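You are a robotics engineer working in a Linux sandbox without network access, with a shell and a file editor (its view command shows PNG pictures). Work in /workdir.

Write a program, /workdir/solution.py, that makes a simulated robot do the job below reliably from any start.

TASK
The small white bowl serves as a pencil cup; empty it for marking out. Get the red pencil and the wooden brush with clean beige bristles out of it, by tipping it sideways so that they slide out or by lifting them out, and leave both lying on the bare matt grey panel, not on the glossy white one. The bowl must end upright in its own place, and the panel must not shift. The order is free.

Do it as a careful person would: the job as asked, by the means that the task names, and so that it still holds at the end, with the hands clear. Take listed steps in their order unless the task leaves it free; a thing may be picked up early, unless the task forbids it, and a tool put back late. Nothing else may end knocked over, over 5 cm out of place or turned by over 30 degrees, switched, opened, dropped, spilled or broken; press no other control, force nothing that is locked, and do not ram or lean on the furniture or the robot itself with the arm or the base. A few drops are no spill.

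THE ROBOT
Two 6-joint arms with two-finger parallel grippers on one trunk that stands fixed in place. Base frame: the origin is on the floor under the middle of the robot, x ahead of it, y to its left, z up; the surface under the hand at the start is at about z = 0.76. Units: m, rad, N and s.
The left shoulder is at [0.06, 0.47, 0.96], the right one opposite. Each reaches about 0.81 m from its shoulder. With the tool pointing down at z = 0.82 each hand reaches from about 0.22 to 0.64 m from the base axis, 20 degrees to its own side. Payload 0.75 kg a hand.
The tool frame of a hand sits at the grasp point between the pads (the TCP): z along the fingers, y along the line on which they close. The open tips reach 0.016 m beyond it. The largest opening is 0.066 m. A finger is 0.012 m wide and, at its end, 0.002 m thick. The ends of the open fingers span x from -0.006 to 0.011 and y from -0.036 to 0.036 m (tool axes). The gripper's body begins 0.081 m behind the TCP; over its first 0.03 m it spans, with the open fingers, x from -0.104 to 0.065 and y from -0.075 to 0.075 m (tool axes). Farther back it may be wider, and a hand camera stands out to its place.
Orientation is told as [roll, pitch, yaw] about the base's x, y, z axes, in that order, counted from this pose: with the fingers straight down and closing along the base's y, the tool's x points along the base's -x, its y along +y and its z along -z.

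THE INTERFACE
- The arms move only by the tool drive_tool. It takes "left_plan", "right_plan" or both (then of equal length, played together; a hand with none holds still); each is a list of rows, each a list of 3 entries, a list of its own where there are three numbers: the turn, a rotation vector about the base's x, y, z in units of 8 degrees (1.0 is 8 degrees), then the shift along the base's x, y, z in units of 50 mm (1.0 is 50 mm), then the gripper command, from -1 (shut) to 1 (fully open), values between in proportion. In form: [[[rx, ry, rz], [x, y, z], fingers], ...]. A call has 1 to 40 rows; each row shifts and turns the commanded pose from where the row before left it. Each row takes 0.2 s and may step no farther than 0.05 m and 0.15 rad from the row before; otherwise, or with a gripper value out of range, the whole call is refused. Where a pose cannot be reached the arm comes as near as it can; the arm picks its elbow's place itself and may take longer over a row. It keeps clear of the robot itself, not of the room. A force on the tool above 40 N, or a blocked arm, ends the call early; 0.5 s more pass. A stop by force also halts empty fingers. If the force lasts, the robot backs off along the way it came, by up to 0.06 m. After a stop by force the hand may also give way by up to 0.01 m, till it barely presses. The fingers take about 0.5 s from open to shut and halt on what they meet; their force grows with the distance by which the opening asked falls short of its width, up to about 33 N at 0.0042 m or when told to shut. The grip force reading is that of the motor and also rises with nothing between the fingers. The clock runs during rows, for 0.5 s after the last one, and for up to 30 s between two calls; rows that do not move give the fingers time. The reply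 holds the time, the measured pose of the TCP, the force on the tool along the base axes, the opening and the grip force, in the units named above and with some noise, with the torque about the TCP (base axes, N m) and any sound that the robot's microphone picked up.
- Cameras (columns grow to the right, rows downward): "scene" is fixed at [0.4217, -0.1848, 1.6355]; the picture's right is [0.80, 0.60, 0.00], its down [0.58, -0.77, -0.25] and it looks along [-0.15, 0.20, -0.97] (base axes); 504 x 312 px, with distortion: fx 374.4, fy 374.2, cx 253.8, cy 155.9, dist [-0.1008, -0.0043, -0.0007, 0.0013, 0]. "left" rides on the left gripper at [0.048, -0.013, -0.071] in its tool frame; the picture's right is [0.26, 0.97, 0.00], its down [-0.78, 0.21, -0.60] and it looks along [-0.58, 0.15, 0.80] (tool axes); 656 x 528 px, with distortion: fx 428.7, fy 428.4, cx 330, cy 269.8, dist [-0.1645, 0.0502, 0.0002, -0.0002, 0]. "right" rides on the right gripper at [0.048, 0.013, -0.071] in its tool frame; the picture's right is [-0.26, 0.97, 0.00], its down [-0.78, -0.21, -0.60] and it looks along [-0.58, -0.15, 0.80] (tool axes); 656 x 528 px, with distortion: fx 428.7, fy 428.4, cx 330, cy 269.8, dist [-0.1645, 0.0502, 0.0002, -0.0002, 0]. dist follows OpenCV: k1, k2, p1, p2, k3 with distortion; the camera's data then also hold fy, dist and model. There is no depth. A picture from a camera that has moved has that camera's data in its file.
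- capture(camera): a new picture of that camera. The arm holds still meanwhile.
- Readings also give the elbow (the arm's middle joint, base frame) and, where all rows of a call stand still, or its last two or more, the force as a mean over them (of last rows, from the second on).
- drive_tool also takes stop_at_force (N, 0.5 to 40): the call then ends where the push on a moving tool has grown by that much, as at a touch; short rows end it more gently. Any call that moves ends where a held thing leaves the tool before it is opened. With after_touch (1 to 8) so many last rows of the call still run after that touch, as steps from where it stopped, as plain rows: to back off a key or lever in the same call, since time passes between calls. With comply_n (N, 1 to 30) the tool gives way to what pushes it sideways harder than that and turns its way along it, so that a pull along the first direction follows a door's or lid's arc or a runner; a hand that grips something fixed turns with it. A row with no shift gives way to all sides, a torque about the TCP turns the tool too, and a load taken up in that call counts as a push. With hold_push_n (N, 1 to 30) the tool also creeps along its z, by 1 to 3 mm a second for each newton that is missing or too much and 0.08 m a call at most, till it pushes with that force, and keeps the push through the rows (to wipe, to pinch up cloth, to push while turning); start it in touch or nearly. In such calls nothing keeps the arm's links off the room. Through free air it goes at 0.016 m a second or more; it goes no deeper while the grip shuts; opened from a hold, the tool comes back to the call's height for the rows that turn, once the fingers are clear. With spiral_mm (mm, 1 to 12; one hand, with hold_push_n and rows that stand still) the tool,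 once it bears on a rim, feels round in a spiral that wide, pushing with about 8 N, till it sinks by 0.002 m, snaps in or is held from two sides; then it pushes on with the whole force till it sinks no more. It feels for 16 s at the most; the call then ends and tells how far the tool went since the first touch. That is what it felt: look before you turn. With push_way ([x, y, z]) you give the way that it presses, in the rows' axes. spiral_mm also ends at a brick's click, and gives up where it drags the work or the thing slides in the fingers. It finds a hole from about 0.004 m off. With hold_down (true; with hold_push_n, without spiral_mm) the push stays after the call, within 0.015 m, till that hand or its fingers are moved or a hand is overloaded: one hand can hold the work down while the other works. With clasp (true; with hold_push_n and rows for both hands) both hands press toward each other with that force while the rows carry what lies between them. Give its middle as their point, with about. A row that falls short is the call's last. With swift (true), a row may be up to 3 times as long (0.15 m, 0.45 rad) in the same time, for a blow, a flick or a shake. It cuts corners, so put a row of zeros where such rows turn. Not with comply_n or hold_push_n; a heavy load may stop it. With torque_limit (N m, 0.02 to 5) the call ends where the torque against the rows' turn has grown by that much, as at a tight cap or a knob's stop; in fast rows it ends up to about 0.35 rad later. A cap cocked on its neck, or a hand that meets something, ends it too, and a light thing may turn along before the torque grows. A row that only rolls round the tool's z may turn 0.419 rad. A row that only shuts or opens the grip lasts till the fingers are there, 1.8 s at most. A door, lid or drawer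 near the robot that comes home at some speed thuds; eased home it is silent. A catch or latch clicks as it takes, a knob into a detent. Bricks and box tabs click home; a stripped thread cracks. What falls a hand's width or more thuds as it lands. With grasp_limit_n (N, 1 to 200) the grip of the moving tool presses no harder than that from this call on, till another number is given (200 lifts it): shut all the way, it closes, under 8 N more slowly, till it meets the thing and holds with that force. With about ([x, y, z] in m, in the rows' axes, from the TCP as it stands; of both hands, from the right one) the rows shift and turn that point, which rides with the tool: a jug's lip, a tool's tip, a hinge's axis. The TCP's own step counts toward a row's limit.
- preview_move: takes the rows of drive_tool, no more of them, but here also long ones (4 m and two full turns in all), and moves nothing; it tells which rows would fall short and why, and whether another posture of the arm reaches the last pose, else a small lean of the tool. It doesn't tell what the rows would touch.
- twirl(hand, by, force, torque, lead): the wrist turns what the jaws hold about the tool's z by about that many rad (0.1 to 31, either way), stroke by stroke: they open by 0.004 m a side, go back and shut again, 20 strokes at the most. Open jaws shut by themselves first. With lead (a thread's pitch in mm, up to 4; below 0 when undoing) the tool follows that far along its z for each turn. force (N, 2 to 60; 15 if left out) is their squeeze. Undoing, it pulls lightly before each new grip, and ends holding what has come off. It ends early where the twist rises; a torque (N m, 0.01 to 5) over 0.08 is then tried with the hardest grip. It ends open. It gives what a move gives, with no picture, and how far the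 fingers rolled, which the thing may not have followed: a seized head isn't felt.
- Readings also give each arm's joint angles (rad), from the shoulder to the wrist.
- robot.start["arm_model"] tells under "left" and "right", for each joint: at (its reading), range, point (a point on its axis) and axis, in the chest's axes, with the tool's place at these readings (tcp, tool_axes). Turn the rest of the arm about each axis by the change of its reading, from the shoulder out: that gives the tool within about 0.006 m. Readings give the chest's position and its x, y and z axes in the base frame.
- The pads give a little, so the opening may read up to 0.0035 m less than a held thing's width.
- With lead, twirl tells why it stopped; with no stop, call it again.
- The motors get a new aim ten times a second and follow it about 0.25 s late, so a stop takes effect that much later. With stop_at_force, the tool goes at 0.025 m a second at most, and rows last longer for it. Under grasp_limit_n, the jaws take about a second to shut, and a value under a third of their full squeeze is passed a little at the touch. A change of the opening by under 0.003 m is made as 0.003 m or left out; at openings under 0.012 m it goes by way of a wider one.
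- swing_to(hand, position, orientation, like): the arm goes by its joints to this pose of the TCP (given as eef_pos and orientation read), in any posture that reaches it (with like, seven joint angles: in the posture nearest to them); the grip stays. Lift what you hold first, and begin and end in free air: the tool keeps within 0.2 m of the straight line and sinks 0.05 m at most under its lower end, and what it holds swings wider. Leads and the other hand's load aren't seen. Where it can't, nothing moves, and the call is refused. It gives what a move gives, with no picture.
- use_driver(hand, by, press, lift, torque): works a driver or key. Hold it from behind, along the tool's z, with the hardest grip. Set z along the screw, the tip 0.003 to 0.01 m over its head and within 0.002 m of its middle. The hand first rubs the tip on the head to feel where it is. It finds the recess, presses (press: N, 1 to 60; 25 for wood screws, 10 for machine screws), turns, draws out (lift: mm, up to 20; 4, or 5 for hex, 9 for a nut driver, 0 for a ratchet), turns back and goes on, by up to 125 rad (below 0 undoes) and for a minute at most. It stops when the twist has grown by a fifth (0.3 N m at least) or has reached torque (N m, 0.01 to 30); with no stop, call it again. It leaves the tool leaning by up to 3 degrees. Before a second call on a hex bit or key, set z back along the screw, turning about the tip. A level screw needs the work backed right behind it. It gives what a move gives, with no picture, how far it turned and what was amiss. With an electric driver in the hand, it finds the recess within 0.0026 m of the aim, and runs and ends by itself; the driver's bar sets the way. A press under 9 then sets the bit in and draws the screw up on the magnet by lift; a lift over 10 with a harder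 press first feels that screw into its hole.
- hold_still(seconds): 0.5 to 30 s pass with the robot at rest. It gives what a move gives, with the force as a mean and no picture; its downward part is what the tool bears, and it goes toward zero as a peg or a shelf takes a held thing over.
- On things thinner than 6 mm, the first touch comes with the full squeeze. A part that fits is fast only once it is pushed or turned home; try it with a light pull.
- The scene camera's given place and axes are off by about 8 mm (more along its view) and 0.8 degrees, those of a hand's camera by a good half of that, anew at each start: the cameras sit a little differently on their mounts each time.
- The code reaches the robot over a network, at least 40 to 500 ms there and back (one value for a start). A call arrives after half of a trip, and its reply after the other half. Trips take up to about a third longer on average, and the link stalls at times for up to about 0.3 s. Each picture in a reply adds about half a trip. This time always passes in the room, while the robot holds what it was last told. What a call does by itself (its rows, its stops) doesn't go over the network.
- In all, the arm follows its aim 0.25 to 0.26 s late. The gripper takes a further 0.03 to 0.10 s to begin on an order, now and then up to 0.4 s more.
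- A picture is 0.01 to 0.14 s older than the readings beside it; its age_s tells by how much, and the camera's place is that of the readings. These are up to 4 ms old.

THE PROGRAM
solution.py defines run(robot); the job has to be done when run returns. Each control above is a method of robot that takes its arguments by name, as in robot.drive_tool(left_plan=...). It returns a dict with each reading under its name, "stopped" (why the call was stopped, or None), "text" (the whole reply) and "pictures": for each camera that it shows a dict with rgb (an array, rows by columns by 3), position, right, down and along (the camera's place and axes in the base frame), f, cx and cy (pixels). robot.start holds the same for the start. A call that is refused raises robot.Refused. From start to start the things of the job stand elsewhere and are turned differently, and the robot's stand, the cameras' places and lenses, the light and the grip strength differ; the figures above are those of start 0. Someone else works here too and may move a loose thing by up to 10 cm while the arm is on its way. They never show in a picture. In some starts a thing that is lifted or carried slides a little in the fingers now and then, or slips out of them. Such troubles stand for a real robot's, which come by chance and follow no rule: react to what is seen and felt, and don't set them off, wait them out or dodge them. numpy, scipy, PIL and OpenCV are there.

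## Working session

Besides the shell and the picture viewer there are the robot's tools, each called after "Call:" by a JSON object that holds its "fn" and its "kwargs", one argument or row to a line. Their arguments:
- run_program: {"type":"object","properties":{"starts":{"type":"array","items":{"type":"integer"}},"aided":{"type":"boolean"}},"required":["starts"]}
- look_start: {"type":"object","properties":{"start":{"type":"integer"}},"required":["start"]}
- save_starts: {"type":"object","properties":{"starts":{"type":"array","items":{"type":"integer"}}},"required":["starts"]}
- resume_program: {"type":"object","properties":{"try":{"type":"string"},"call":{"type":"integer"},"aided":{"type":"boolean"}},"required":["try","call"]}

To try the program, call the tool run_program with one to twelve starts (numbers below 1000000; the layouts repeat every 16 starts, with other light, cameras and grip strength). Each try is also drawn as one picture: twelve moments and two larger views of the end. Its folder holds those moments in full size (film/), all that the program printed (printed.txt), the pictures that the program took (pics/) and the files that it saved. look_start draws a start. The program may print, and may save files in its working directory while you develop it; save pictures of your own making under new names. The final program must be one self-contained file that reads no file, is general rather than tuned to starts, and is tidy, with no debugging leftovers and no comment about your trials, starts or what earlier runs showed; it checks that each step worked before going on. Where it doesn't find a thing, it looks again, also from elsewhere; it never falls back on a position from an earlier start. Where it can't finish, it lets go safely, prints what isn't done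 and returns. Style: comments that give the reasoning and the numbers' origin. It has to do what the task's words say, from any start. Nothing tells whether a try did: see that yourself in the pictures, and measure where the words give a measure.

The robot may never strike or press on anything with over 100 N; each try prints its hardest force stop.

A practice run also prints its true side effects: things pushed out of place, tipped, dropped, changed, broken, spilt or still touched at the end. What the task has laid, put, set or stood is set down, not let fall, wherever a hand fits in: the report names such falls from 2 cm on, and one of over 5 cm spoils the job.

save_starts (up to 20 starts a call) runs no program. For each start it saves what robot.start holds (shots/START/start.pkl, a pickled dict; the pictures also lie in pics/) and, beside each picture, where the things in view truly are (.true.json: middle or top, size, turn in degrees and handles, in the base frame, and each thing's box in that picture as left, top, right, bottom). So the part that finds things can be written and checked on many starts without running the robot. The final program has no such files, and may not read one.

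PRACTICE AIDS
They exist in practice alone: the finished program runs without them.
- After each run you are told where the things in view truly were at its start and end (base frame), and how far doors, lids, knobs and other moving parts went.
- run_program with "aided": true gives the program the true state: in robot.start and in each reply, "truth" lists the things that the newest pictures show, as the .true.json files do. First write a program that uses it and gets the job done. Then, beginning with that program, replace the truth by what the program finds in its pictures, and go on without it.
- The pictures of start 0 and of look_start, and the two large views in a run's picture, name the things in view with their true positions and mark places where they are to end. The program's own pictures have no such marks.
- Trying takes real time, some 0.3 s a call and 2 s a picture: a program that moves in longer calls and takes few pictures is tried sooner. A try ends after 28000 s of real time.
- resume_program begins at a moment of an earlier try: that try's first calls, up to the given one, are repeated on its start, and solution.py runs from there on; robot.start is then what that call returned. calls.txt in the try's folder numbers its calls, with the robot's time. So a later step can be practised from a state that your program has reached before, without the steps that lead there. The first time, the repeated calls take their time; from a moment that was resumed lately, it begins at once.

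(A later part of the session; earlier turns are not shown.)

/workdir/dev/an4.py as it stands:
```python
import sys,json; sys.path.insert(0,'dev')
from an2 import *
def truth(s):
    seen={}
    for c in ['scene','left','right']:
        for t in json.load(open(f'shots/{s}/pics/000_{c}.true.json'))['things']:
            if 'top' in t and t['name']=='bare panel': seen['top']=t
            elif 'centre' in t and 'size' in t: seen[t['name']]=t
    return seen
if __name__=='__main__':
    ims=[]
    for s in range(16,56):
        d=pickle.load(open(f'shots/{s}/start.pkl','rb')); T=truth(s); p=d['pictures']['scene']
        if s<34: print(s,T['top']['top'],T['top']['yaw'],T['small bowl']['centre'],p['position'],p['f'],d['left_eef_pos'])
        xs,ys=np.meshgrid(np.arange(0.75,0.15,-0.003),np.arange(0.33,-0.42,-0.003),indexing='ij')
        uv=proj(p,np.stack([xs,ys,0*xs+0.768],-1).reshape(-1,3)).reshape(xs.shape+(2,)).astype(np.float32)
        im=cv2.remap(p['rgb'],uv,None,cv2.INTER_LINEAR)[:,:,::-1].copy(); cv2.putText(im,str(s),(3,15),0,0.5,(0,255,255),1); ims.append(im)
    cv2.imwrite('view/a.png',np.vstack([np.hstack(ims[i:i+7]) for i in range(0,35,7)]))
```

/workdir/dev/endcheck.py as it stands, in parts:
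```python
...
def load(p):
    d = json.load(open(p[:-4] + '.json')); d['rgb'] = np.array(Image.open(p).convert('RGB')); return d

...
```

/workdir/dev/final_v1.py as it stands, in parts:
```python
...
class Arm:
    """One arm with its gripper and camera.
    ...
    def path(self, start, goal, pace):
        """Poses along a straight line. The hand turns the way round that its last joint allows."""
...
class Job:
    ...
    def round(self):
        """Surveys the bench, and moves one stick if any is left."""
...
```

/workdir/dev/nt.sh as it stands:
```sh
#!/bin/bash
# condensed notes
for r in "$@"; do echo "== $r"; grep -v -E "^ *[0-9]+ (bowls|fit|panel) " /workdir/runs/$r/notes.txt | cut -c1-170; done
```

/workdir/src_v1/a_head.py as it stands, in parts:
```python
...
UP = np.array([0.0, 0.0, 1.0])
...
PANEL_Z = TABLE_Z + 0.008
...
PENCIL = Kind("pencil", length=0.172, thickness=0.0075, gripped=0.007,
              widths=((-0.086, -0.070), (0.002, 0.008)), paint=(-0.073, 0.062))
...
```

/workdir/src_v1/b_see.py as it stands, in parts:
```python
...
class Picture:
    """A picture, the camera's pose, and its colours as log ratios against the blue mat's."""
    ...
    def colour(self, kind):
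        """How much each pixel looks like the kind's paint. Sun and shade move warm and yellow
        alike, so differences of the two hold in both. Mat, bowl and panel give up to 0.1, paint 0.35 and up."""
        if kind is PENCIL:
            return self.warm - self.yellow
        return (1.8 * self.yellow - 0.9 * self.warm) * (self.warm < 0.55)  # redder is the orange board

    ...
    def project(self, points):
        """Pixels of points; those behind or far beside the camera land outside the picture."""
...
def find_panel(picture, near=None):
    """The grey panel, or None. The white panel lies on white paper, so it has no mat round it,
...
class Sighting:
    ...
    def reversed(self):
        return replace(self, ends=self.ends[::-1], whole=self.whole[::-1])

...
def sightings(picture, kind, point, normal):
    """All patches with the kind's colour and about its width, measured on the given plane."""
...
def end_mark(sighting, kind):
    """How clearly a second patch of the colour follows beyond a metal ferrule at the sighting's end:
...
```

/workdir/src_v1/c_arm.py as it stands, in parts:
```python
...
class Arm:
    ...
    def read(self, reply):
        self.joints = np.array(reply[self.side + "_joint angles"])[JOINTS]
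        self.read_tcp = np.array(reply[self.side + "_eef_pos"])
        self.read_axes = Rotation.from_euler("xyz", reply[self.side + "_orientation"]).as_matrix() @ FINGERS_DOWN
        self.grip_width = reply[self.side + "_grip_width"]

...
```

View /workdir/view/held.png

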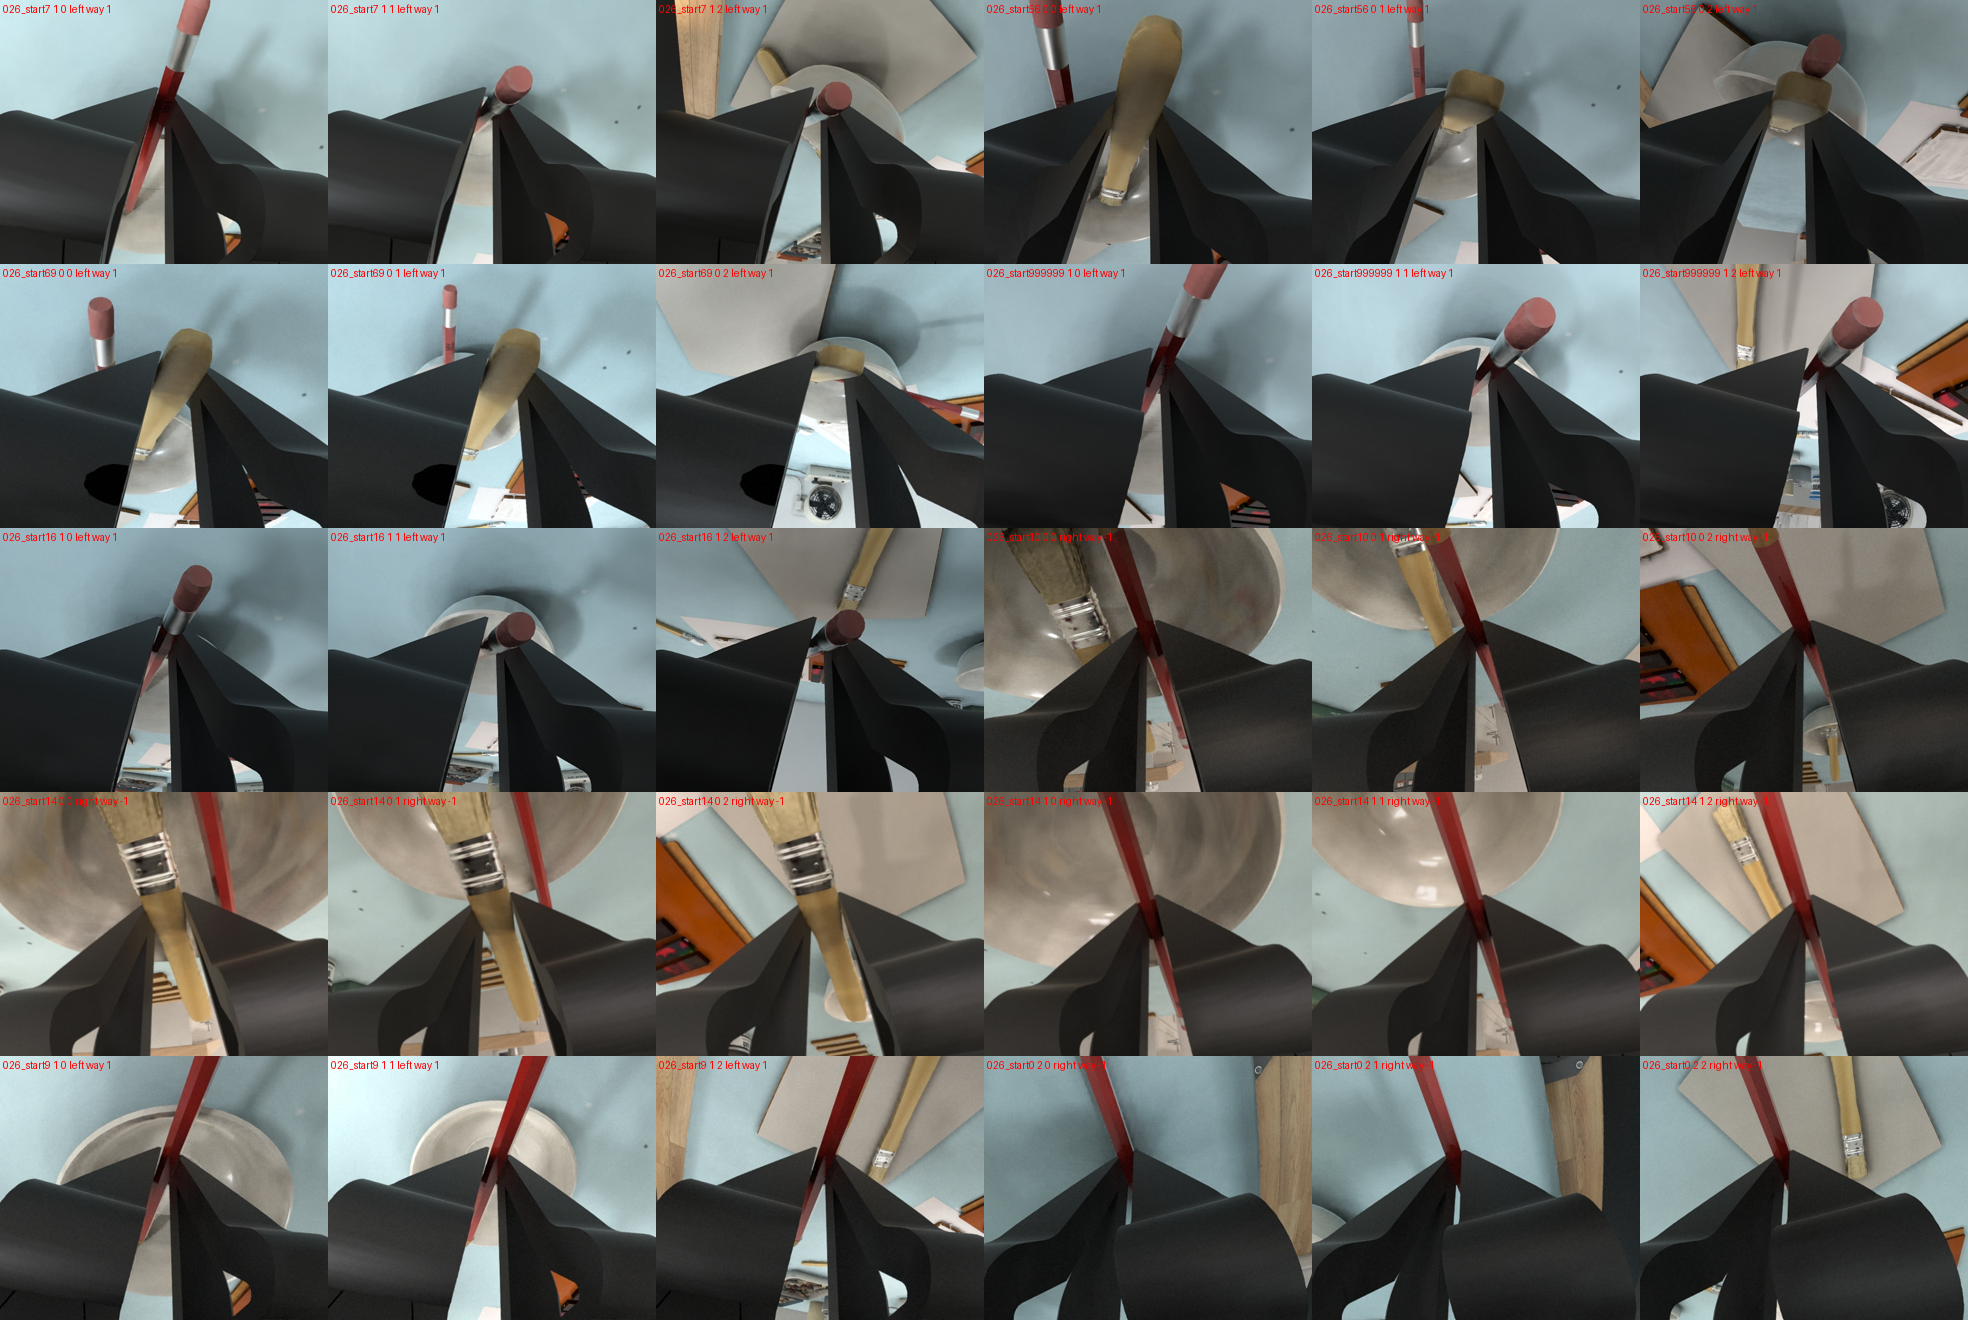

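```bash
cd /workdir; cat > dev/seq.py <<'EOF'
import sys,pickle
import numpy as np
start,log=pickle.load(open(f'runs/{sys.argv[1]}/log.pkl','rb'))
for i in range(int(sys.argv[2]),int(sys.argv[3])+1):
    name,k,rep=log[i-1]
    if name=='capture' or not isinstance(rep,dict): print(i,name); continue
    side='left' if 'left_plan' in k or k.get('hand')=='left' else 'right'
    o=f"{i} {name[:5]} {side[0]} n={len(k.get(side+'_plan',[]))} {np.round(np.array(rep[side+'_eef_pos'])*1e3,1)} F{rep[side+'_force']} w{rep[side+'_grip_width']*1e3:.1f}"
    for t in rep.get('truth',[]):
        if t['name'] in('pencil','paint brush','small bowl','bare panel') and 'centre' in t:
            o+=f" | {t['name'][:3]} {[int(round(v*1e3)) for v in t['centre']]} {t['yaw']:.0f} f{t['foot_top_z'][0]*1e3:.0f}"
    print(o, 'STOP' if rep['stopped'] else '')
EOF
python3 dev/seq.py 026_start999999 55 70; cat dev/t_plan.py; python3 - <<'EOF'
import pickle,sys
sys.path.insert(0,'/workdir')
import importlib.util
s=importlib.util.spec_from_file_location('f','/workdir/dev/final_v1.py'); f=importlib.util.module_from_spec(s); sys.modules['f']=f; s.loader.exec_module(f)
class R: start=pickle.load(open('/workdir/runs/026_start0/log.pkl','rb'))[0]
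a=f.Arm(R,'left'); print(a.links,a.span,a.shoulder)
EOF
```

```text
55 drive l n=1 [434.4 181.3 828.1] F[-5.4, 4.1, 3.2] w5.6 | pen [434, 149, 810] -90 f779 | pai [394, -150, 772] -76 f767 | sma [450, 110, 786] -90 f760 | bar [415, -138, 764] 35 f760 
56 capture
57 drive l n=8 [435.3 188.6 882.3] F[-1.8, 0.6, -9.0] w6.0 | pen [435, 162, 851] -90 f793 | pai [394, -150, 772] -76 f767 | sma [450, 110, 786] -90 f760 
58 capture
59 drive l n=20 [426.  -80.4 871. ] F[-19.1, 24.7, -1.7] w6.0 | pen [435, -115, 848] -75 f813 | pai [394, -150, 772] -76 f767 | bar [415, -138, 764] 35 f760 | sma [450, 110, 786] -90 f760 
60 capture
61 drive l n=4 [426.2 -81.3 822.3] F[4.0, -3.9, 5.4] w6.0 | pen [434, -116, 800] -75 f765 | pai [394, -150, 772] -76 f767 | bar [415, -138, 764] 35 f760 | sma [450, 110, 786] -90 f760 
62 drive l n=4 [425.7 -81.9 805.1] F[4.2, -6.1, 5.1] w5.6 | pen [434, -118, 788] -75 f764 | pai [394, -150, 772] -76 f767 | bar [415, -138, 764] 35 f760 | sma [450, 110, 786] -90 f760 
63 drive l n=4 [428.  -83.7 798.1] F[-19.6, 24.6, 3.0] w5.6 | pen [436, -120, 783] -76 f765 | pai [394, -150, 772] -76 f767 | bar [415, -138, 764] 35 f760 | sma [450, 110, 786] -90 f760 
64 drive l n=3 [427.1 -80.5 789.2] F[9.1, -12.5, 5.9] w5.6 | pen [435, -118, 777] -76 f766 | pai [394, -150, 772] -76 f767 | bar [415, -138, 764] 35 f760 | sma [450, 110, 786] -90 f760 
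65 drive l n=1 [428.3 -80.5 791. ] F[0.1, -0.4, 0.1] w12.4 | pen [431, -115, 772] -82 f767 | pai [373, -139, 772] -86 f768 | bar [416, -141, 764] 35 f760 | sma [450, 110, 786] -90 f760 STOP
66 drive l n=7 [428.4 -82.4 922.8] F[-0.2, 0.9, -7.8] w18.4 | pen [431, -115, 772] -82 f767 | pai [373, -139, 772] -86 f767 | bar [416, -141, 764] 35 f760 | sma [450, 110, 786] -90 f760 
67 drive l n=20 [ 312.   463.8 1025.7] F[11.7, -0.1, 2.7] w66.0 | pen [431, -115, 772] -82 f767 | pai [373, -139, 772] -86 f767 
68 swing l n=0 [ 309.1  469.7 1001.5] F[1.7, -1.5, 6.7] w66.0 | pen [431, -115, 772] -82 f767 | pai [373, -139, 772] -86 f767 
69 capture
70 drive r n=19 [ 425.7 -233.   951.5] F[-14.4, -9.8, -3.6] w66.0 | pen [431, -115, 772] -82 f767 | pai [373, -139, 772] -86 f767 | bar [416, -141, 764] 35 f760 
import sys,json,pickle,time,glob; sys.path.insert(0,'dev')
exec(''.join(open(f'src/{n}.py').read() for n in ('a_head','b_see','c_arm','d_plan')))
from an4 import truth
np.set_printoptions(precision=2,suppress=True,linewidth=200)
class Fake: pass
rng=np.random.default_rng(0); close=float(sys.argv[1])
for n in range(16):
    rob=Fake(); rob.start=pickle.load(open(f'shots/{n}/start.pkl','rb')); T=truth(n)
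    arms=[Arm(rob,s) for s in ('left','right')]
    sc=Picture(rob.start['pictures']['scene']); sc.warm[sc.hidden]=0; sc.yellow[sc.hidden]=0; sc.light[sc.hidden]=0; sc.hidden[:]=False
    pan=Panel(np.array(T['top']['top']),np.radians(T['bare panel']['yaw'])); bowl=np.r_[T['small bowl']['centre'][:2],RIM_Z]
    sticks={k:Stick(k,np.array(T[m]['centre']),heading(np.radians(T[m]['yaw']+180),0.345)) for k,m in ((PENCIL,'pencil'),(BRUSH,'paint brush'))}
    sticks[BRUSH]=sticks[BRUSH].shifted([-close,0,0])
    b=Bench(sc,pan,bowl,sticks); o=f'{n:2d}'
    for i in range(4):
        t0=time.time()
        ps=[p for p in (plan_move(s,b,a,arms) for s in b.sticks.values() for a in arms if pan.margin(s.middle)<0) if p]
        if not ps: break
        p=min(ps,key=lambda p:p.cost); h=p.hold; st=b.sticks[h.stick.kind]
        g=h.pose(st.middle,st.axis); q=h.pose(p.spot.middle,p.spot.axis)
        o+=f" | {st.kind.name[:3]} {h.arm.side[0]} {'panel' if p.final else 'mat'} c={p.cost:.1f} s={-h.stick.middle@h.stick.axis*1e3:.0f} y{h.stick.middle[1]*1e3:.0f} ln {np.degrees(np.arccos(-g[1][2,2])):.0f}/{np.degrees(np.arccos(-q[1][2,2])):.0f} m{pan.margin(p.spot.line()).min()*1e3:.0f} {time.time()-t0:.0f}s"
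        b=replace(b,sticks={**b.sticks,st.kind:p.spot})
    print(o)
[0.3058394  0.29991889 0.19971467] 0.5904896127027697 [0.06   0.4699 0.9598]
```

```bash
cd /workdir; dev/nt.sh 026_start12 | cut -c1-150 | head -60; sed -i 's/plan_move(s,b,a,arms)/plan_move(s,b,a,arms,[])/; s/s={-h.stick.middle@h.stick.axis\*1e3:.0f}/p={((TIP_REACH-BITE)*UP-h.stick.middle)@h.stick.axis*1e3:.0f} w{np.sign(h.stick.axis[0]):.0f}/' dev/t_plan.py; for w in 0.06 0.025 0.018; do sed -i -E "s/\(place \/ [0-9.]+\) \*\* 2/(place \/ $w) ** 2/" src/d_plan.py; echo == $w; python3 dev/t_plan.py 0; done
```

```text
== 026_start12
  5    TRUE pencil [435.  99. 810.] -90.0 23 [0.778, 0.842]
  5    TRUE paint brush [460.  99. 809.] -93.0 20 [0.776, 0.842]
  5 survey [panel [ 388. -130.] yaw -3.0] [448.  48. 811.] [pen [432.5  87.3 811. ] yaw 90.9 rise 19.3] [bru [458.   85.8 811. ] yaw 87.1 rise 19.8]
  5 plan [right c=1.4 final=True s=-16 way=-1 lean=10 -> [pen [ 412.  -131.3  771.8] yaw 67.0 rise 0.0]]
  7    TRUE bare panel [ 389. -119.  764.] -4.0 0 [0.76, 0.768]
  7    TRUE small bowl [450.  60. 786.] -90.0 0 [0.76, 0.811]
 15 plan [right c=1.9 final=True s=-27 way=-1 lean=15 -> [pen [ 411.5 -112.6  771.8] yaw 70.4 rise 0.0]]
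 17 close fit [pen [424.3 104.8 806.9] yaw 94.6 rise 17.5] 2.9 <132 w6.1 01> [  0.  25. -75.]
 19 close fit [pen [425.4 103.6 806.5] yaw 94.6 rise 17.3] 3.0 <130 w5.9 01> [  0.   0. -35.]
 23 at grasp [ 0.8 -0.2  0.1] [ 0.16  0.26 -0.38]
 24 grip 0.0060
 25    TRUE pencil [434. 100. 811.] -89.0 25 [0.777, 0.844]
 27    TRUE pencil [432. 107. 857.] -89.0 25 [0.824, 0.891]
 29    TRUE pencil [ 413. -118.  870.] -114.0 15 [0.861, 0.878]
 33 at release [-0.4  1.3  0.9] [pen [ 411.2 -111.4  783.2] yaw 70.4 rise 0.3]
 38    TRUE pencil [ 413. -117.  772.] -115.0 18 [0.767, 0.777]
 38 survey [panel [ 388. -114.] yaw -3.0] [448.  66. 811.] [pen [425.1 -82.8 768. ] yaw 66.0 rise 0.0] [bru [457.6 102.9 811. ] yaw 87.6 rise 19.8]
 38 plan [right c=0.2 final=True s=-0 way=-1 lean=0 -> [pen [ 412.  -115.3  771.8] yaw 67.0 rise 0.0]]
 46 plan [right c=0.2 final=True s=-0 way=-1 lean=0 -> [pen [ 411.2 -112.3  771.8] yaw 70.4 rise 0.0]]
 48 close fit [pen [ 415.4 -111.2  770.4] yaw 69.8 rise 0.1] 2.0 <110 w6.4 01> [  0.  25. -75.]
 50    TRUE pencil [ 362. -136.  772.] -116.0 18 [0.767, 0.777]
 50 close fit [pen [ 385.4 -128.5  823.7] yaw 69.7 rise 0.4] 23.7 <50 w6.5 01> [  0.   0. -35.]
 50 SETBACK Setback('the pencil has moved')
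 53 survey [panel [ 386. -112.] yaw -3.0] [448.  68. 811.] [pen [ 359.5 -130.4  768. ] yaw 64.9 rise 0.0] [bru [456.6 104.5 811. ] yaw 87.5 rise 19.8]
 53 plan [right c=0.9 final=True s=20 way=-1 lean=0 -> [pen [ 410.  -113.3  771.8] yaw 67.0 rise 0.0]]
 61 plan [right c=0.9 final=True s=20 way=-1 lean=0 -> [pen [ 411.5 -112.4  771.8] yaw 70.4 rise 0.0]]
 63 close fit [pen [ 366.8 -129.8  770.4] yaw 69.2 rise 0.2] 2.0 <89 w6.3 01> [  0.  25. -75.]
 65 close fit [pen [ 365.6 -132.3  770.4] yaw 69.2 rise 0.2] 2.1 <77 w6.2 01> [  0.   0. -35.]
 69 at grasp [-0.1  1.1 -0.9] [ 0.02 -0.2   0.11]
 70 grip 0.0060
 71    TRUE pencil [ 360. -135.  773.] -115.0 15 [0.768, 0.778]
 71    TRUE bare panel [ 393. -121.  764.] -4.0 0 [0.76, 0.768]
 73    TRUE pencil [ 359. -132.  829.] -114.0 15 [0.825, 0.834]
 73    TRUE bare panel [ 394. -121.  764.] -4.0 0 [0.76, 0.768]
 75    TRUE pencil [ 406. -116.  866.] -113.0 16 [0.861, 0.871]
 79 at release [-2.1 -1.5 -2.8] [pen [ 409.1 -114.   773.9] yaw 70.0 rise -0.7]
 84    TRUE pencil [ 406. -117.  772.] -114.0 18 [0.767, 0.777]
 84 survey [panel [ 392. -114.] yaw -3.0] [448.  66. 811.] [pen [418.  -82.7 768. ] yaw 65.5 rise 0.0] [bru [458.1 104.  811. ] yaw 87.4 rise 19.8]
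 84 plan [right c=0.9 final=True s=20 way=-1 lean=0 -> [pen [ 416.  -115.3  771.8] yaw 67.0 rise 0.0]]
 92 plan [right c=0.9 final=True s=20 way=-1 lean=0 -> [pen [ 415.7 -114.   771.8] yaw 70.4 rise 0.0]]
 94 close fit [pen [ 409.4 -111.6  770.6] yaw 70.2 rise 0.4] 2.0 <90 w6.4 01> [  0.  25. -75.]
 96 close fit [pen [ 408.4 -113.7  770.7] yaw 70.3 rise 0.4] 2.1 <79 w6.3 01> [  0.   0. -35.]
100 at grasp [-1.5  1.4 -0.4] [-0.13 -0.01 -0.15]
101 grip 0.0055
102    TRUE pencil [ 405. -115.  772.] -114.0 41 [0.766, 0.778]
102    TRUE bare panel [ 393. -120.  764.] -4.0 0 [0.76, 0.768]
104    TRUE pencil [ 404. -115.  829.] -114.0 39 [0.822, 0.836]
106    TRUE pencil [ 412. -116.  865.] -113.0 39 [0.857, 0.872]
110 at release [1.4 0.3 2.1] [pen [ 417.2 -113.6  778.8] yaw 70.5 rise 0.2]
111 eased [2.5 1.9 7.6]
116    TRUE pencil [ 416. -113.  772.] -114.0 36 [0.766, 0.777]
116 survey [panel [ 392. -114.] yaw -3.0] [448.  66. 811.] [pen [ 415.2 -107.9  768. ] yaw 66.3 rise 0.0] [bru [457.8 103.8 811. ] yaw 87.3 rise 19.8]
116 plan [left c=1.4 final=True s=43 way=1 lean=-20 -> [bru [ 356.  -112.1  772. ] yaw 72.0 rise 0.0]]
126 plan [left c=1.6 final=True s=47 way=1 lean=-15 -> [bru [ 342.7 -113.8  772. ] yaw 79.6 rise 0.0]]
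128 close fit [bru [459.3  97.7 808.6] yaw 85.2 rise 18.7] 1.4 <119 w15.5 11> [  0. -25. -75.]
130 close fit [bru [459.7  98.4 808.6] yaw 85.2 rise 18.7] 1.5 <121 w14.9 11> [  0.   0. -35.]
134 at grasp [ 0.4  0.8 -0.4] [-0.2  -0.1  -0.25]
135 grip 0.0146
136    TRUE paint brush [461.  98. 809.] -93.0 20 [0.778, 0.841]
== 0.06
 0 | bru l panel c=2.4 p=45 w1 y0 ln 0/20 m16 2s | pen l mat c=2.9 p=-15 w1 y0 ln 15/5 m-127 1s | pen r panel c=0.3 p=-0 w-1 y0 ln 0/0 m15 1s
 1 | pen r panel c=0.8 p=-15 w-1 y0 ln 20/0 m15 2s | bru r panel c=0.9 p=-15 w-1 y0 ln 25/5 m18 1s
 2 | pen r panel c=1.6 p=-15 w-1 y0 ln 30/10 m15 1s | bru l mat c=4.2 p=40 w1 y0 ln 5/25 m-115 1s | bru r panel c=0.0 p=-0 w-1 y0 ln 0/0 m18 1s
 3 | pen r panel c=0.9 p=-15 w-1 y0 ln 20/0 m15 1s | bru r panel c=0.9 p=-15 w-1 y0 ln 25/5 m18 1s
 4 | bru l panel c=2.3 p=45 w1 y0 ln 10/30 m16 1s | pen l panel c=2.6 p=50 w1 y0 ln 10/30 m15 1s
 5 | bru l panel c=2.0 p=50 w1 y0 ln 5/25 m16 1s | pen l panel c=1.5 p=40 w1 y0 ln 0/20 m14 1s
 6 | pen r panel c=1.6 p=-20 w-1 y0 ln 30/10 m15 1s | bru l mat c=4.1 p=-10 w1 y0 ln 10/10 m-205 1s | bru r panel c=0.3 p=-15 w-1 y0 ln 0/0 m18 1s
 7 | bru l panel c=1.2 p=40 w1 y0 ln 0/20 m18 1s | pen l panel c=1.0 p=40 w1 y0 ln 5/15 m15 1s
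 8 | bru l panel c=1.2 p=40 w1 y0 ln 5/15 m16 1s | pen l panel c=1.0 p=40 w1 y0 ln 10/10 m18 1s
 9 | bru l panel c=0.7 p=40 w1 y0 ln 10/10 m18 1s | pen l panel c=0.8 p=-15 w1 y0 ln 5/15 m15 1s
10 | pen r panel c=1.6 p=-20 w-1 y0 ln 30/10 m15 1s | bru l panel c=2.8 p=55 w1 y0 ln 10/30 m14 1s
11 | pen r panel c=0.8 p=-15 w-1 y0 ln 20/0 m15 2s | bru r panel c=0.9 p=-15 w-1 y0 ln 25/5 m18 1s
12 | bru l panel c=1.3 p=40 w1 y0 ln 0/20 m18 1s | pen l panel c=1.1 p=40 w1 y0 ln 5/15 m15 1s
13 | pen r panel c=0.9 p=-15 w-1 y0 ln 20/nan m15 1s | bru r panel c=0.9 p=-15 w-1 y0 ln 25/5 m18 1s
14 | pen r panel c=0.9 p=-15 w-1 y0 ln 20/nan m15 1s | bru r panel c=0.9 p=-15 w-1 y0 ln 25/5 m18 1s
15 | bru l panel c=1.7 p=40 w1 y0 ln 5/25 m16 1s | pen l panel c=1.9 p=40 w1 y0 ln 5/25 m15 1s
== 0.025
 0 | bru l mat c=3.0 p=-10 w1 y0 ln 10/10 m-125 2s | bru r panel c=0.0 p=-0 w-1 y0 ln 0/0 m18 2s | pen l mat c=3.2 p=-15 w1 y0 ln 15/5 m-127 1s | pen r panel c=0.2 p=-0 w-1 y0 ln 0/0 m15 1s
 1 | pen r panel c=1.1 p=-15 w-1 y0 ln 20/0 m15 1s | bru r panel c=1.1 p=-15 w-1 y0 ln 25/5 m18 1s
 2 | pen r panel c=1.9 p=-15 w-1 y0 ln 30/10 m15 1s | bru l mat c=6.3 p=40 w1 y0 ln 5/25 m-115 0s | bru r panel c=0.0 p=-0 w-1 y0 ln 0/0 m18 1s
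 3 | pen r panel c=1.2 p=-15 w-1 y0 ln 20/0 m15 1s | bru r panel c=1.2 p=-15 w-1 y0 ln 25/5 m18 1s
 4 | bru l panel c=4.7 p=40 w1 y0 ln 15/35 m16 2s | pen l panel c=4.9 p=40 w1 y0 ln 15/35 m15 1s
 5 | bru l panel c=3.8 p=-15 w1 y0 ln 15/35 m18 2s | pen l panel c=4.4 p=40 w1 y0 ln 10/30 m15 1s
 6 | pen r panel c=2.1 p=-20 w-1 y0 ln 30/10 m15 1s | bru l mat c=4.3 p=-10 w1 y0 ln 10/10 m-205 1s | bru r panel c=0.4 p=-5 w-1 y0 ln 5/5 m18 1s
 7 | pen r panel c=2.1 p=-20 w-1 y0 ln 30/10 m15 1s | bru l panel c=2.0 p=-15 w1 y0 ln 5/25 m13 1s
 8 | bru l panel c=1.8 p=-10 w1 y0 ln 5/15 m16 1s | pen l panel c=2.9 p=-20 w1 y0 ln 10/30 m15 1s
 9 | bru l panel c=1.2 p=-15 w1 y0 ln 0/20 m18 1s | pen l panel c=1.1 p=-15 w1 y0 ln 5/15 m15 1s
10 | pen r panel c=2.2 p=-20 w-1 y0 ln 30/10 m15 1s | bru l mat c=3.2 p=-10 w1 y0 ln 10/10 m-186 1s | bru r panel c=0.1 p=-0 w-1 y0 ln 0/0 m18 1s
11 | pen r panel c=1.1 p=-15 w-1 y0 ln 20/0 m15 1s | bru r panel c=1.2 p=-15 w-1 y0 ln 25/5 m18 1s
12 | pen r panel c=2.1 p=-20 w-1 y0 ln 30/10 m15 1s | bru l panel c=2.4 p=-10 w1 y0 ln 5/25 m13 1s
13 | pen r panel c=1.2 p=-15 w-1 y0 ln 20/nan m15 1s | bru r panel c=1.2 p=-15 w-1 y0 ln 25/5 m18 1s
14 | pen r panel c=1.2 p=-15 w-1 y0 ln 20/nan m15 1s | bru r panel c=1.2 p=-15 w-1 y0 ln 25/5 m18 1s
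15 | bru l mat c=2.9 p=-10 w1 y0 ln 10/10 m-159 1s | bru r panel c=0.1 p=-0 w-1 y0 ln 0/nan m18 2s | pen l mat c=3.1 p=-15 w1 y0 ln 10/10 m-165 1s | pen r panel c=0.3 p=-0 w-1 y0 ln 0/nan m15 1s
== 0.018
 0 | bru l mat c=3.2 p=-10 w1 y0 ln 10/10 m-125 1s | bru r panel c=0.0 p=-0 w-1 y0 ln 0/0 m18 2s | pen l mat c=3.5 p=-15 w1 y0 ln 15/5 m-127 1s | pen r panel c=0.2 p=-0 w-1 y0 ln 0/0 m15 1s
 1 | bru r panel c=1.4 p=-10 w-1 y0 ln 25/5 m18 1s | pen r panel c=1.5 p=-15 w-1 y0 ln 20/0 m15 1s
 2 | pen r panel c=2.2 p=-15 w-1 y0 ln 30/10 m15 1s | bru r panel c=7.9 p=-20 w-1 y0 ln 35/15 m18 0s
 3 | bru r panel c=1.4 p=-10 w-1 y0 ln 25/5 m18 1s | pen r panel c=1.5 p=-15 w-1 y0 ln 20/0 m15 1s
 4 | bru l mat c=5.5 p=-10 w1 y0 ln 10/10 m-103 2s | bru r panel c=0.4 p=-0 w-1 y0 ln 5/5 m18 2s | pen l mat c=7.0 p=-15 w1 y0 ln 15/5 m-245 1s | pen r panel c=0.8 p=0 w1 y0 ln 5/5 m15 1s
 5 | bru l panel c=4.2 p=-15 w1 y0 ln 15/35 m18 1s | pen l mat c=4.9 p=-15 w1 y0 ln 15/5 m-127 1s | pen r panel c=0.4 p=-0 w-1 y0 ln 0/0 m15 1s
 6 | pen r panel c=2.5 p=-15 w-1 y0 ln 35/15 m15 1s | bru l mat c=4.4 p=-10 w1 y0 ln 10/10 m-205 1s | bru r panel c=0.4 p=-0 w-1 y0 ln 5/5 m18 1s
 7 | pen r panel c=2.5 p=-15 w-1 y0 ln 35/15 m15 1s | bru l panel c=1.8 p=-15 w1 y0 ln 5/25 m16 1s
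 8 | bru l panel c=1.9 p=-10 w1 y0 ln 5/15 m16 1s | pen l panel c=3.5 p=-20 w1 y0 ln 10/30 m15 1s
 9 | bru l panel c=1.5 p=-10 w1 y0 ln 0/20 m18 1s | pen l panel c=1.5 p=-15 w1 y0 ln 5/15 m15 1s
10 | pen r panel c=2.5 p=-15 w-1 y0 ln 35/15 m15 1s | bru l mat c=3.3 p=-10 w1 y0 ln 10/10 m-186 1s | bru r panel c=0.1 p=-0 w-1 y0 ln 0/0 m18 1s
11 | bru r panel c=1.4 p=-10 w-1 y0 ln 25/5 m18 1s | pen r panel c=1.5 p=-15 w-1 y0 ln 20/0 m15 1s
12 | pen r panel c=2.5 p=-15 w-1 y0 ln 35/15 m15 1s | bru l panel c=2.6 p=-10 w1 y0 ln 5/25 m13 1s
13 | bru r panel c=1.4 p=-10 w-1 y0 ln 25/5 m18 1s | pen r panel c=1.5 p=-15 w-1 y0 ln 20/nan m15 1s
14 | bru r panel c=1.4 p=-10 w-1 y0 ln 25/5 m18 1s | pen r panel c=1.5 p=-15 w-1 y0 ln 20/nan m15 1s
15 | bru l mat c=3.1 p=-10 w1 y0 ln 10/10 m-159 1s | bru r panel c=0.1 p=-0 w-1 y0 ln 0/nan m18 2s | pen l mat c=3.5 p=-15 w1 y0 ln 10/10 m-165 1s | pen r panel c=0.3 p=-0 w-1 y0 ln 0/nan m15 1s/workdir/dev/t_plan.py:21: RuntimeWarning: invalid value encountered in arccos
  o+=f" | {st.kind.name[:3]} {h.arm.side[0]} {'panel' if p.final else 'mat'} c={p.cost:.1f} p={((TIP_REACH-BITE)*UP-h.stick.middle)@h.stick.axis*1e3:.0f} w{np.sign(h.stick.axis[0]):.0f} y{h.stick.middle[1]*1e3:.0f} ln {np.degrees(np.arccos(-g[1][2,2])):.0f}/{np.degrees(np.arccos(-q[1][2,2])):.0f} m{pan.margin(p.spot.line()).min()*1e3:.0f} {time.time()-t0:.0f}s"
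/workdir/dev/t_plan.py:21: RuntimeWarning: invalid value encountered in arccos
  o+=f" | {st.kind.name[:3]} {h.arm.side[0]} {'panel' if p.final else 'mat'} c={p.cost:.1f} p={((TIP_REACH-BITE)*UP-h.stick.middle)@h.stick.axis*1e3:.0f} w{np.sign(h.stick.axis[0]):.0f} y{h.stick.middle[1]*1e3:.0f} ln {np.degrees(np.arccos(-g[1][2,2])):.0f}/{np.degrees(np.arccos(-q[1][2,2])):.0f} m{pan.margin(p.spot.line()).min()*1e3:.0f} {time.time()-t0:.0f}s"
/workdir/dev/t_plan.py:21: RuntimeWarning: invalid value encountered in arccos
  o+=f" | {st.kind.name[:3]} {h.arm.side[0]} {'panel' if p.final else 'mat'} c={p.cost:.1f} p={((TIP_REACH-BITE)*UP-h.stick.middle)@h.stick.axis*1e3:.0f} w{np.sign(h.stick.axis[0]):.0f} y{h.stick.middle[1]*1e3:.0f} ln {np.degrees(np.arccos(-g[1][2,2])):.0f}/{np.degrees(np.arccos(-q[1][2,2])):.0f} m{pan.margin(p.spot.line()).min()*1e3:.0f} {time.time()-t0:.0f}s"
```

```bash
cd /workdir; cat > dev/t_s12.py <<'EOF'
import sys,pickle
exec(''.join(open(f'src/{n}.py').read() for n in ('a_head','b_see','c_arm','d_plan')))
from PIL import Image
start,log=pickle.load(open(f'runs/{sys.argv[1]}/log.pkl','rb'))
tiles=[]
for i in map(int,sys.argv[2:]):
    d=log[i-1][2]['pictures']['scene']; P=Picture(d); pan=find_panel(P); u,v=P.project(pan.middle).astype(int)
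    for s in sightings(P,PENCIL,PANEL_Z*UP,UP): print(i,np.round(s.ends*1e3),round(s.length*1e3),s.whole,round(s.width*1e3,1),[round(float(end_mark(e,PENCIL)),2) for e in (s.reversed(),s)])
    c=np.clip(P.colour(PENCIL)*400,0,255).astype(np.uint8)
    tiles.append(np.vstack([cv2.resize(x[v-60:v+60,u-60:u+60],(480,480),interpolation=cv2.INTER_NEAREST) for x in (d['rgb'],np.dstack([c]*3))]))
Image.fromarray(np.hstack(tiles)).save('view/t.png')
EOF
python3 dev/t_s12.py 026_start12 38 53 84 116
```

```text
38 [[ 409. -137.  768.]
 [ 438.  -73.  768.]] 71 (np.True_, np.True_) 7.5 [0.0, 0.22]
53 [[ 329. -216.  768.]
 [ 388.  -92.  768.]] 137 (np.True_, np.True_) 9.8 [0.0, 0.22]
53 [[ 647. -105.  768.]
 [ 714.  -98.  768.]] 67 (np.True_, np.True_) 14.4 [0.57, 0.09]
84 [[ 401. -139.  768.]
 [ 431.  -73.  768.]] 72 (np.True_, np.True_) 7.5 [0.0, 0.21]
116 [[ 386. -193.  768.]
 [ 440.  -69.  768.]] 136 (np.True_, np.True_) 8.2 [0.0, 0.21]
```

View /workdir/view/t.png

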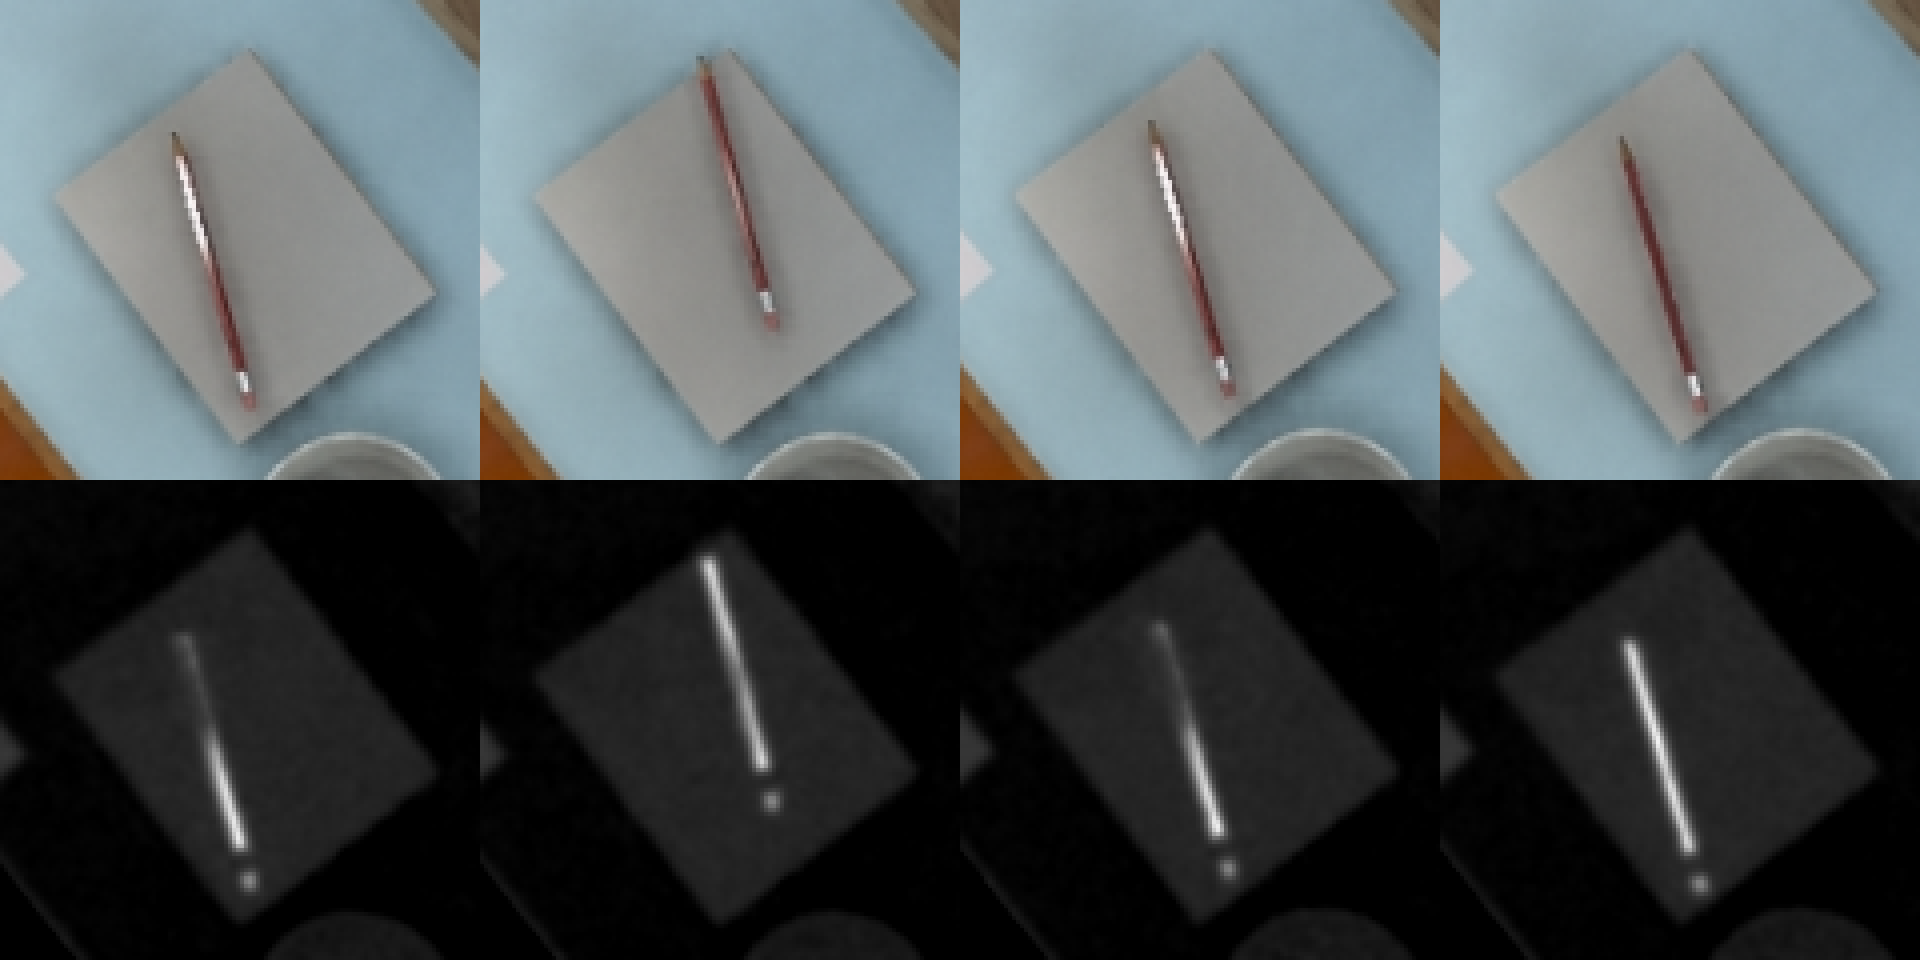

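```bash
cd /workdir && ls && ls dev src && wc -l src/*.py && cat src/a_head.py
```

```text
__pycache__
dev
pics
runs
shots
solution.py
src
src_v1
start0
view
dev:
an1.py
an2.py
an3.py
an4.py
an5.py
an6.py
an7.py
an8.py
an9.py
arm0.py
build.sh
endcheck.py
ev.py
exp1.py
exp2.py
fault.py
fbuild.sh
final.sh
final_v1.py
heldview.py
kin0.py
mont.py
nt.sh
probe.py
seq.py
slides.py
spy.py
t_col.py
t_dbg.py
t_fit.py
t_marks.py
t_mask.py
t_pan.py
t_plan.py
t_rel.py
t_s12.py
t_scene.py
t_sight.py
t_size.py
t_track.py
t_view.py

src:
a_head.py
b_see.py
c_arm.py
d_plan.py
e_job.py
  128 src/a_head.py
  273 src/b_see.py
  329 src/c_arm.py
  239 src/d_plan.py
  284 src/e_job.py
 1253 total
"""Lift the red pencil and the clean brush out of the bowl and lay them on the grey panel.

The scene camera says roughly where things are. A hand then measures them with its own camera,
because only that camera is fixed to the fingers. One "stick" (pencil or brush) at a time is taken,
carried and set down, and the bench is surveyed anew after each move, so a slip or a thing that
somebody has shifted merely leads to another round. The bowl itself is never gripped.
Units are m, rad and s, in the base frame.
"""
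from contextlib import suppress
from copy import copy
from dataclasses import dataclass, replace
from itertools import product

import cv2
import numpy as np
from scipy import ndimage
from scipy.optimize import least_squares, lsq_linear
from scipy.spatial import cKDTree
from scipy.spatial.transform import Rotation

UP = np.array([0.0, 0.0, 1.0])
FINGERS_DOWN = np.diag([-1.0, 1.0, -1.0])  # tool axes at orientation [0, 0, 0]

# The bench and the things' own sizes; where they stand is always taken from pictures.
TABLE_Z = 0.760
PANEL_Z = TABLE_Z + 0.008
PANEL_HALF = np.array([0.149, 0.191]) / 2
RIM_Z = TABLE_Z + 0.051
BOWL_RADIUS = 0.059
BOWL_WALL = ((0.0, 0.028, 0.046, 0.055, 0.0575), (0.004, 0.004, 0.018, 0.035, 0.049))  # radius, height

# The gripper, from the robot's description.
FULL_OPENING = 0.066
TIP_REACH = 0.016  # the tips end this far beyond the TCP
TIP_HALF_WIDTH = 0.006


class Setback(Exception):
    """A step did not work out; the job goes on from a fresh look at the bench."""


def unit(v):
    return v / np.linalg.norm(v, axis=-1, keepdims=True)


def wrap(angle, period=2 * np.pi):
    return (angle + period / 2) % period - period / 2


def turn(vector):
    """Rotation matrix of a rotation vector."""
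    return cv2.Rodrigues(np.asarray(vector, float))[0]


def turn_vector(matrix):
    return Rotation.from_matrix(matrix).as_rotvec()


def heading(yaw, rise=0.0):
    return np.array([np.cos(yaw) * np.cos(rise), np.sin(yaw) * np.cos(rise), np.sin(rise)])


def axes_along(x):
    """Axes with the given x, a level y and z pointing downward."""
    y = unit(np.cross(x, UP))
    return np.stack([x, y, np.cross(x, y)], axis=-1)


def ramp(value, low, high):
    """0 at low, 1 at high, and in proportion between."""
    return np.clip((value - low) / (high - low), 0.0, 1.0)


@dataclass(frozen=True)
class Kind:
    """The pencil or the brush. Places along it count from its middle toward its blunt end."""
    name: str
    length: float
    thickness: float
    gripped: float  # the most that shut fingers read on it; the pads give a little
    widths: tuple  # places along it, and its widths there
    paint: tuple   # where its long one-coloured part begins and ends

    def width(self, place):
        return np.interp(place, *self.widths)


PENCIL = Kind("pencil", length=0.172, thickness=0.0075, gripped=0.007,
              widths=((-0.086, -0.070), (0.002, 0.008)), paint=(-0.073, 0.062))
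BRUSH = Kind("brush", length=0.165, thickness=0.008, gripped=0.015,
             widths=((-0.040, -0.025, 0.0, 0.060), (0.017, 0.012, 0.013, 0.019)), paint=(-0.031, 0.0825))
KINDS = (PENCIL, BRUSH)


@dataclass(frozen=True)
class Stick:
    """Where the pencil or the brush is; axis points to its blunt end."""
    kind: Kind
    middle: np.ndarray
    axis: np.ndarray

    def at(self, place):
        return self.middle + np.multiply.outer(place, self.axis)

    def line(self, count=25):
        return self.at(np.linspace(-0.5, 0.5, count) * self.kind.length)

    def shifted(self, shift):
        return replace(self, middle=self.middle + shift)


@dataclass(frozen=True)
class Panel:
    """The grey panel's top face; yaw is the direction of its short side."""
    middle: np.ndarray
    yaw: float

    def local(self, points):
        return ((points - self.middle) @ turn(self.yaw * UP))[..., :2]

    def world(self, local):
        return self.middle + local @ turn(self.yaw * UP)[:, :2].T

    def margin(self, points):
        """How far inside the edge the points are, seen from above."""
        return (PANEL_HALF - np.abs(self.local(points))).min(axis=-1)
```

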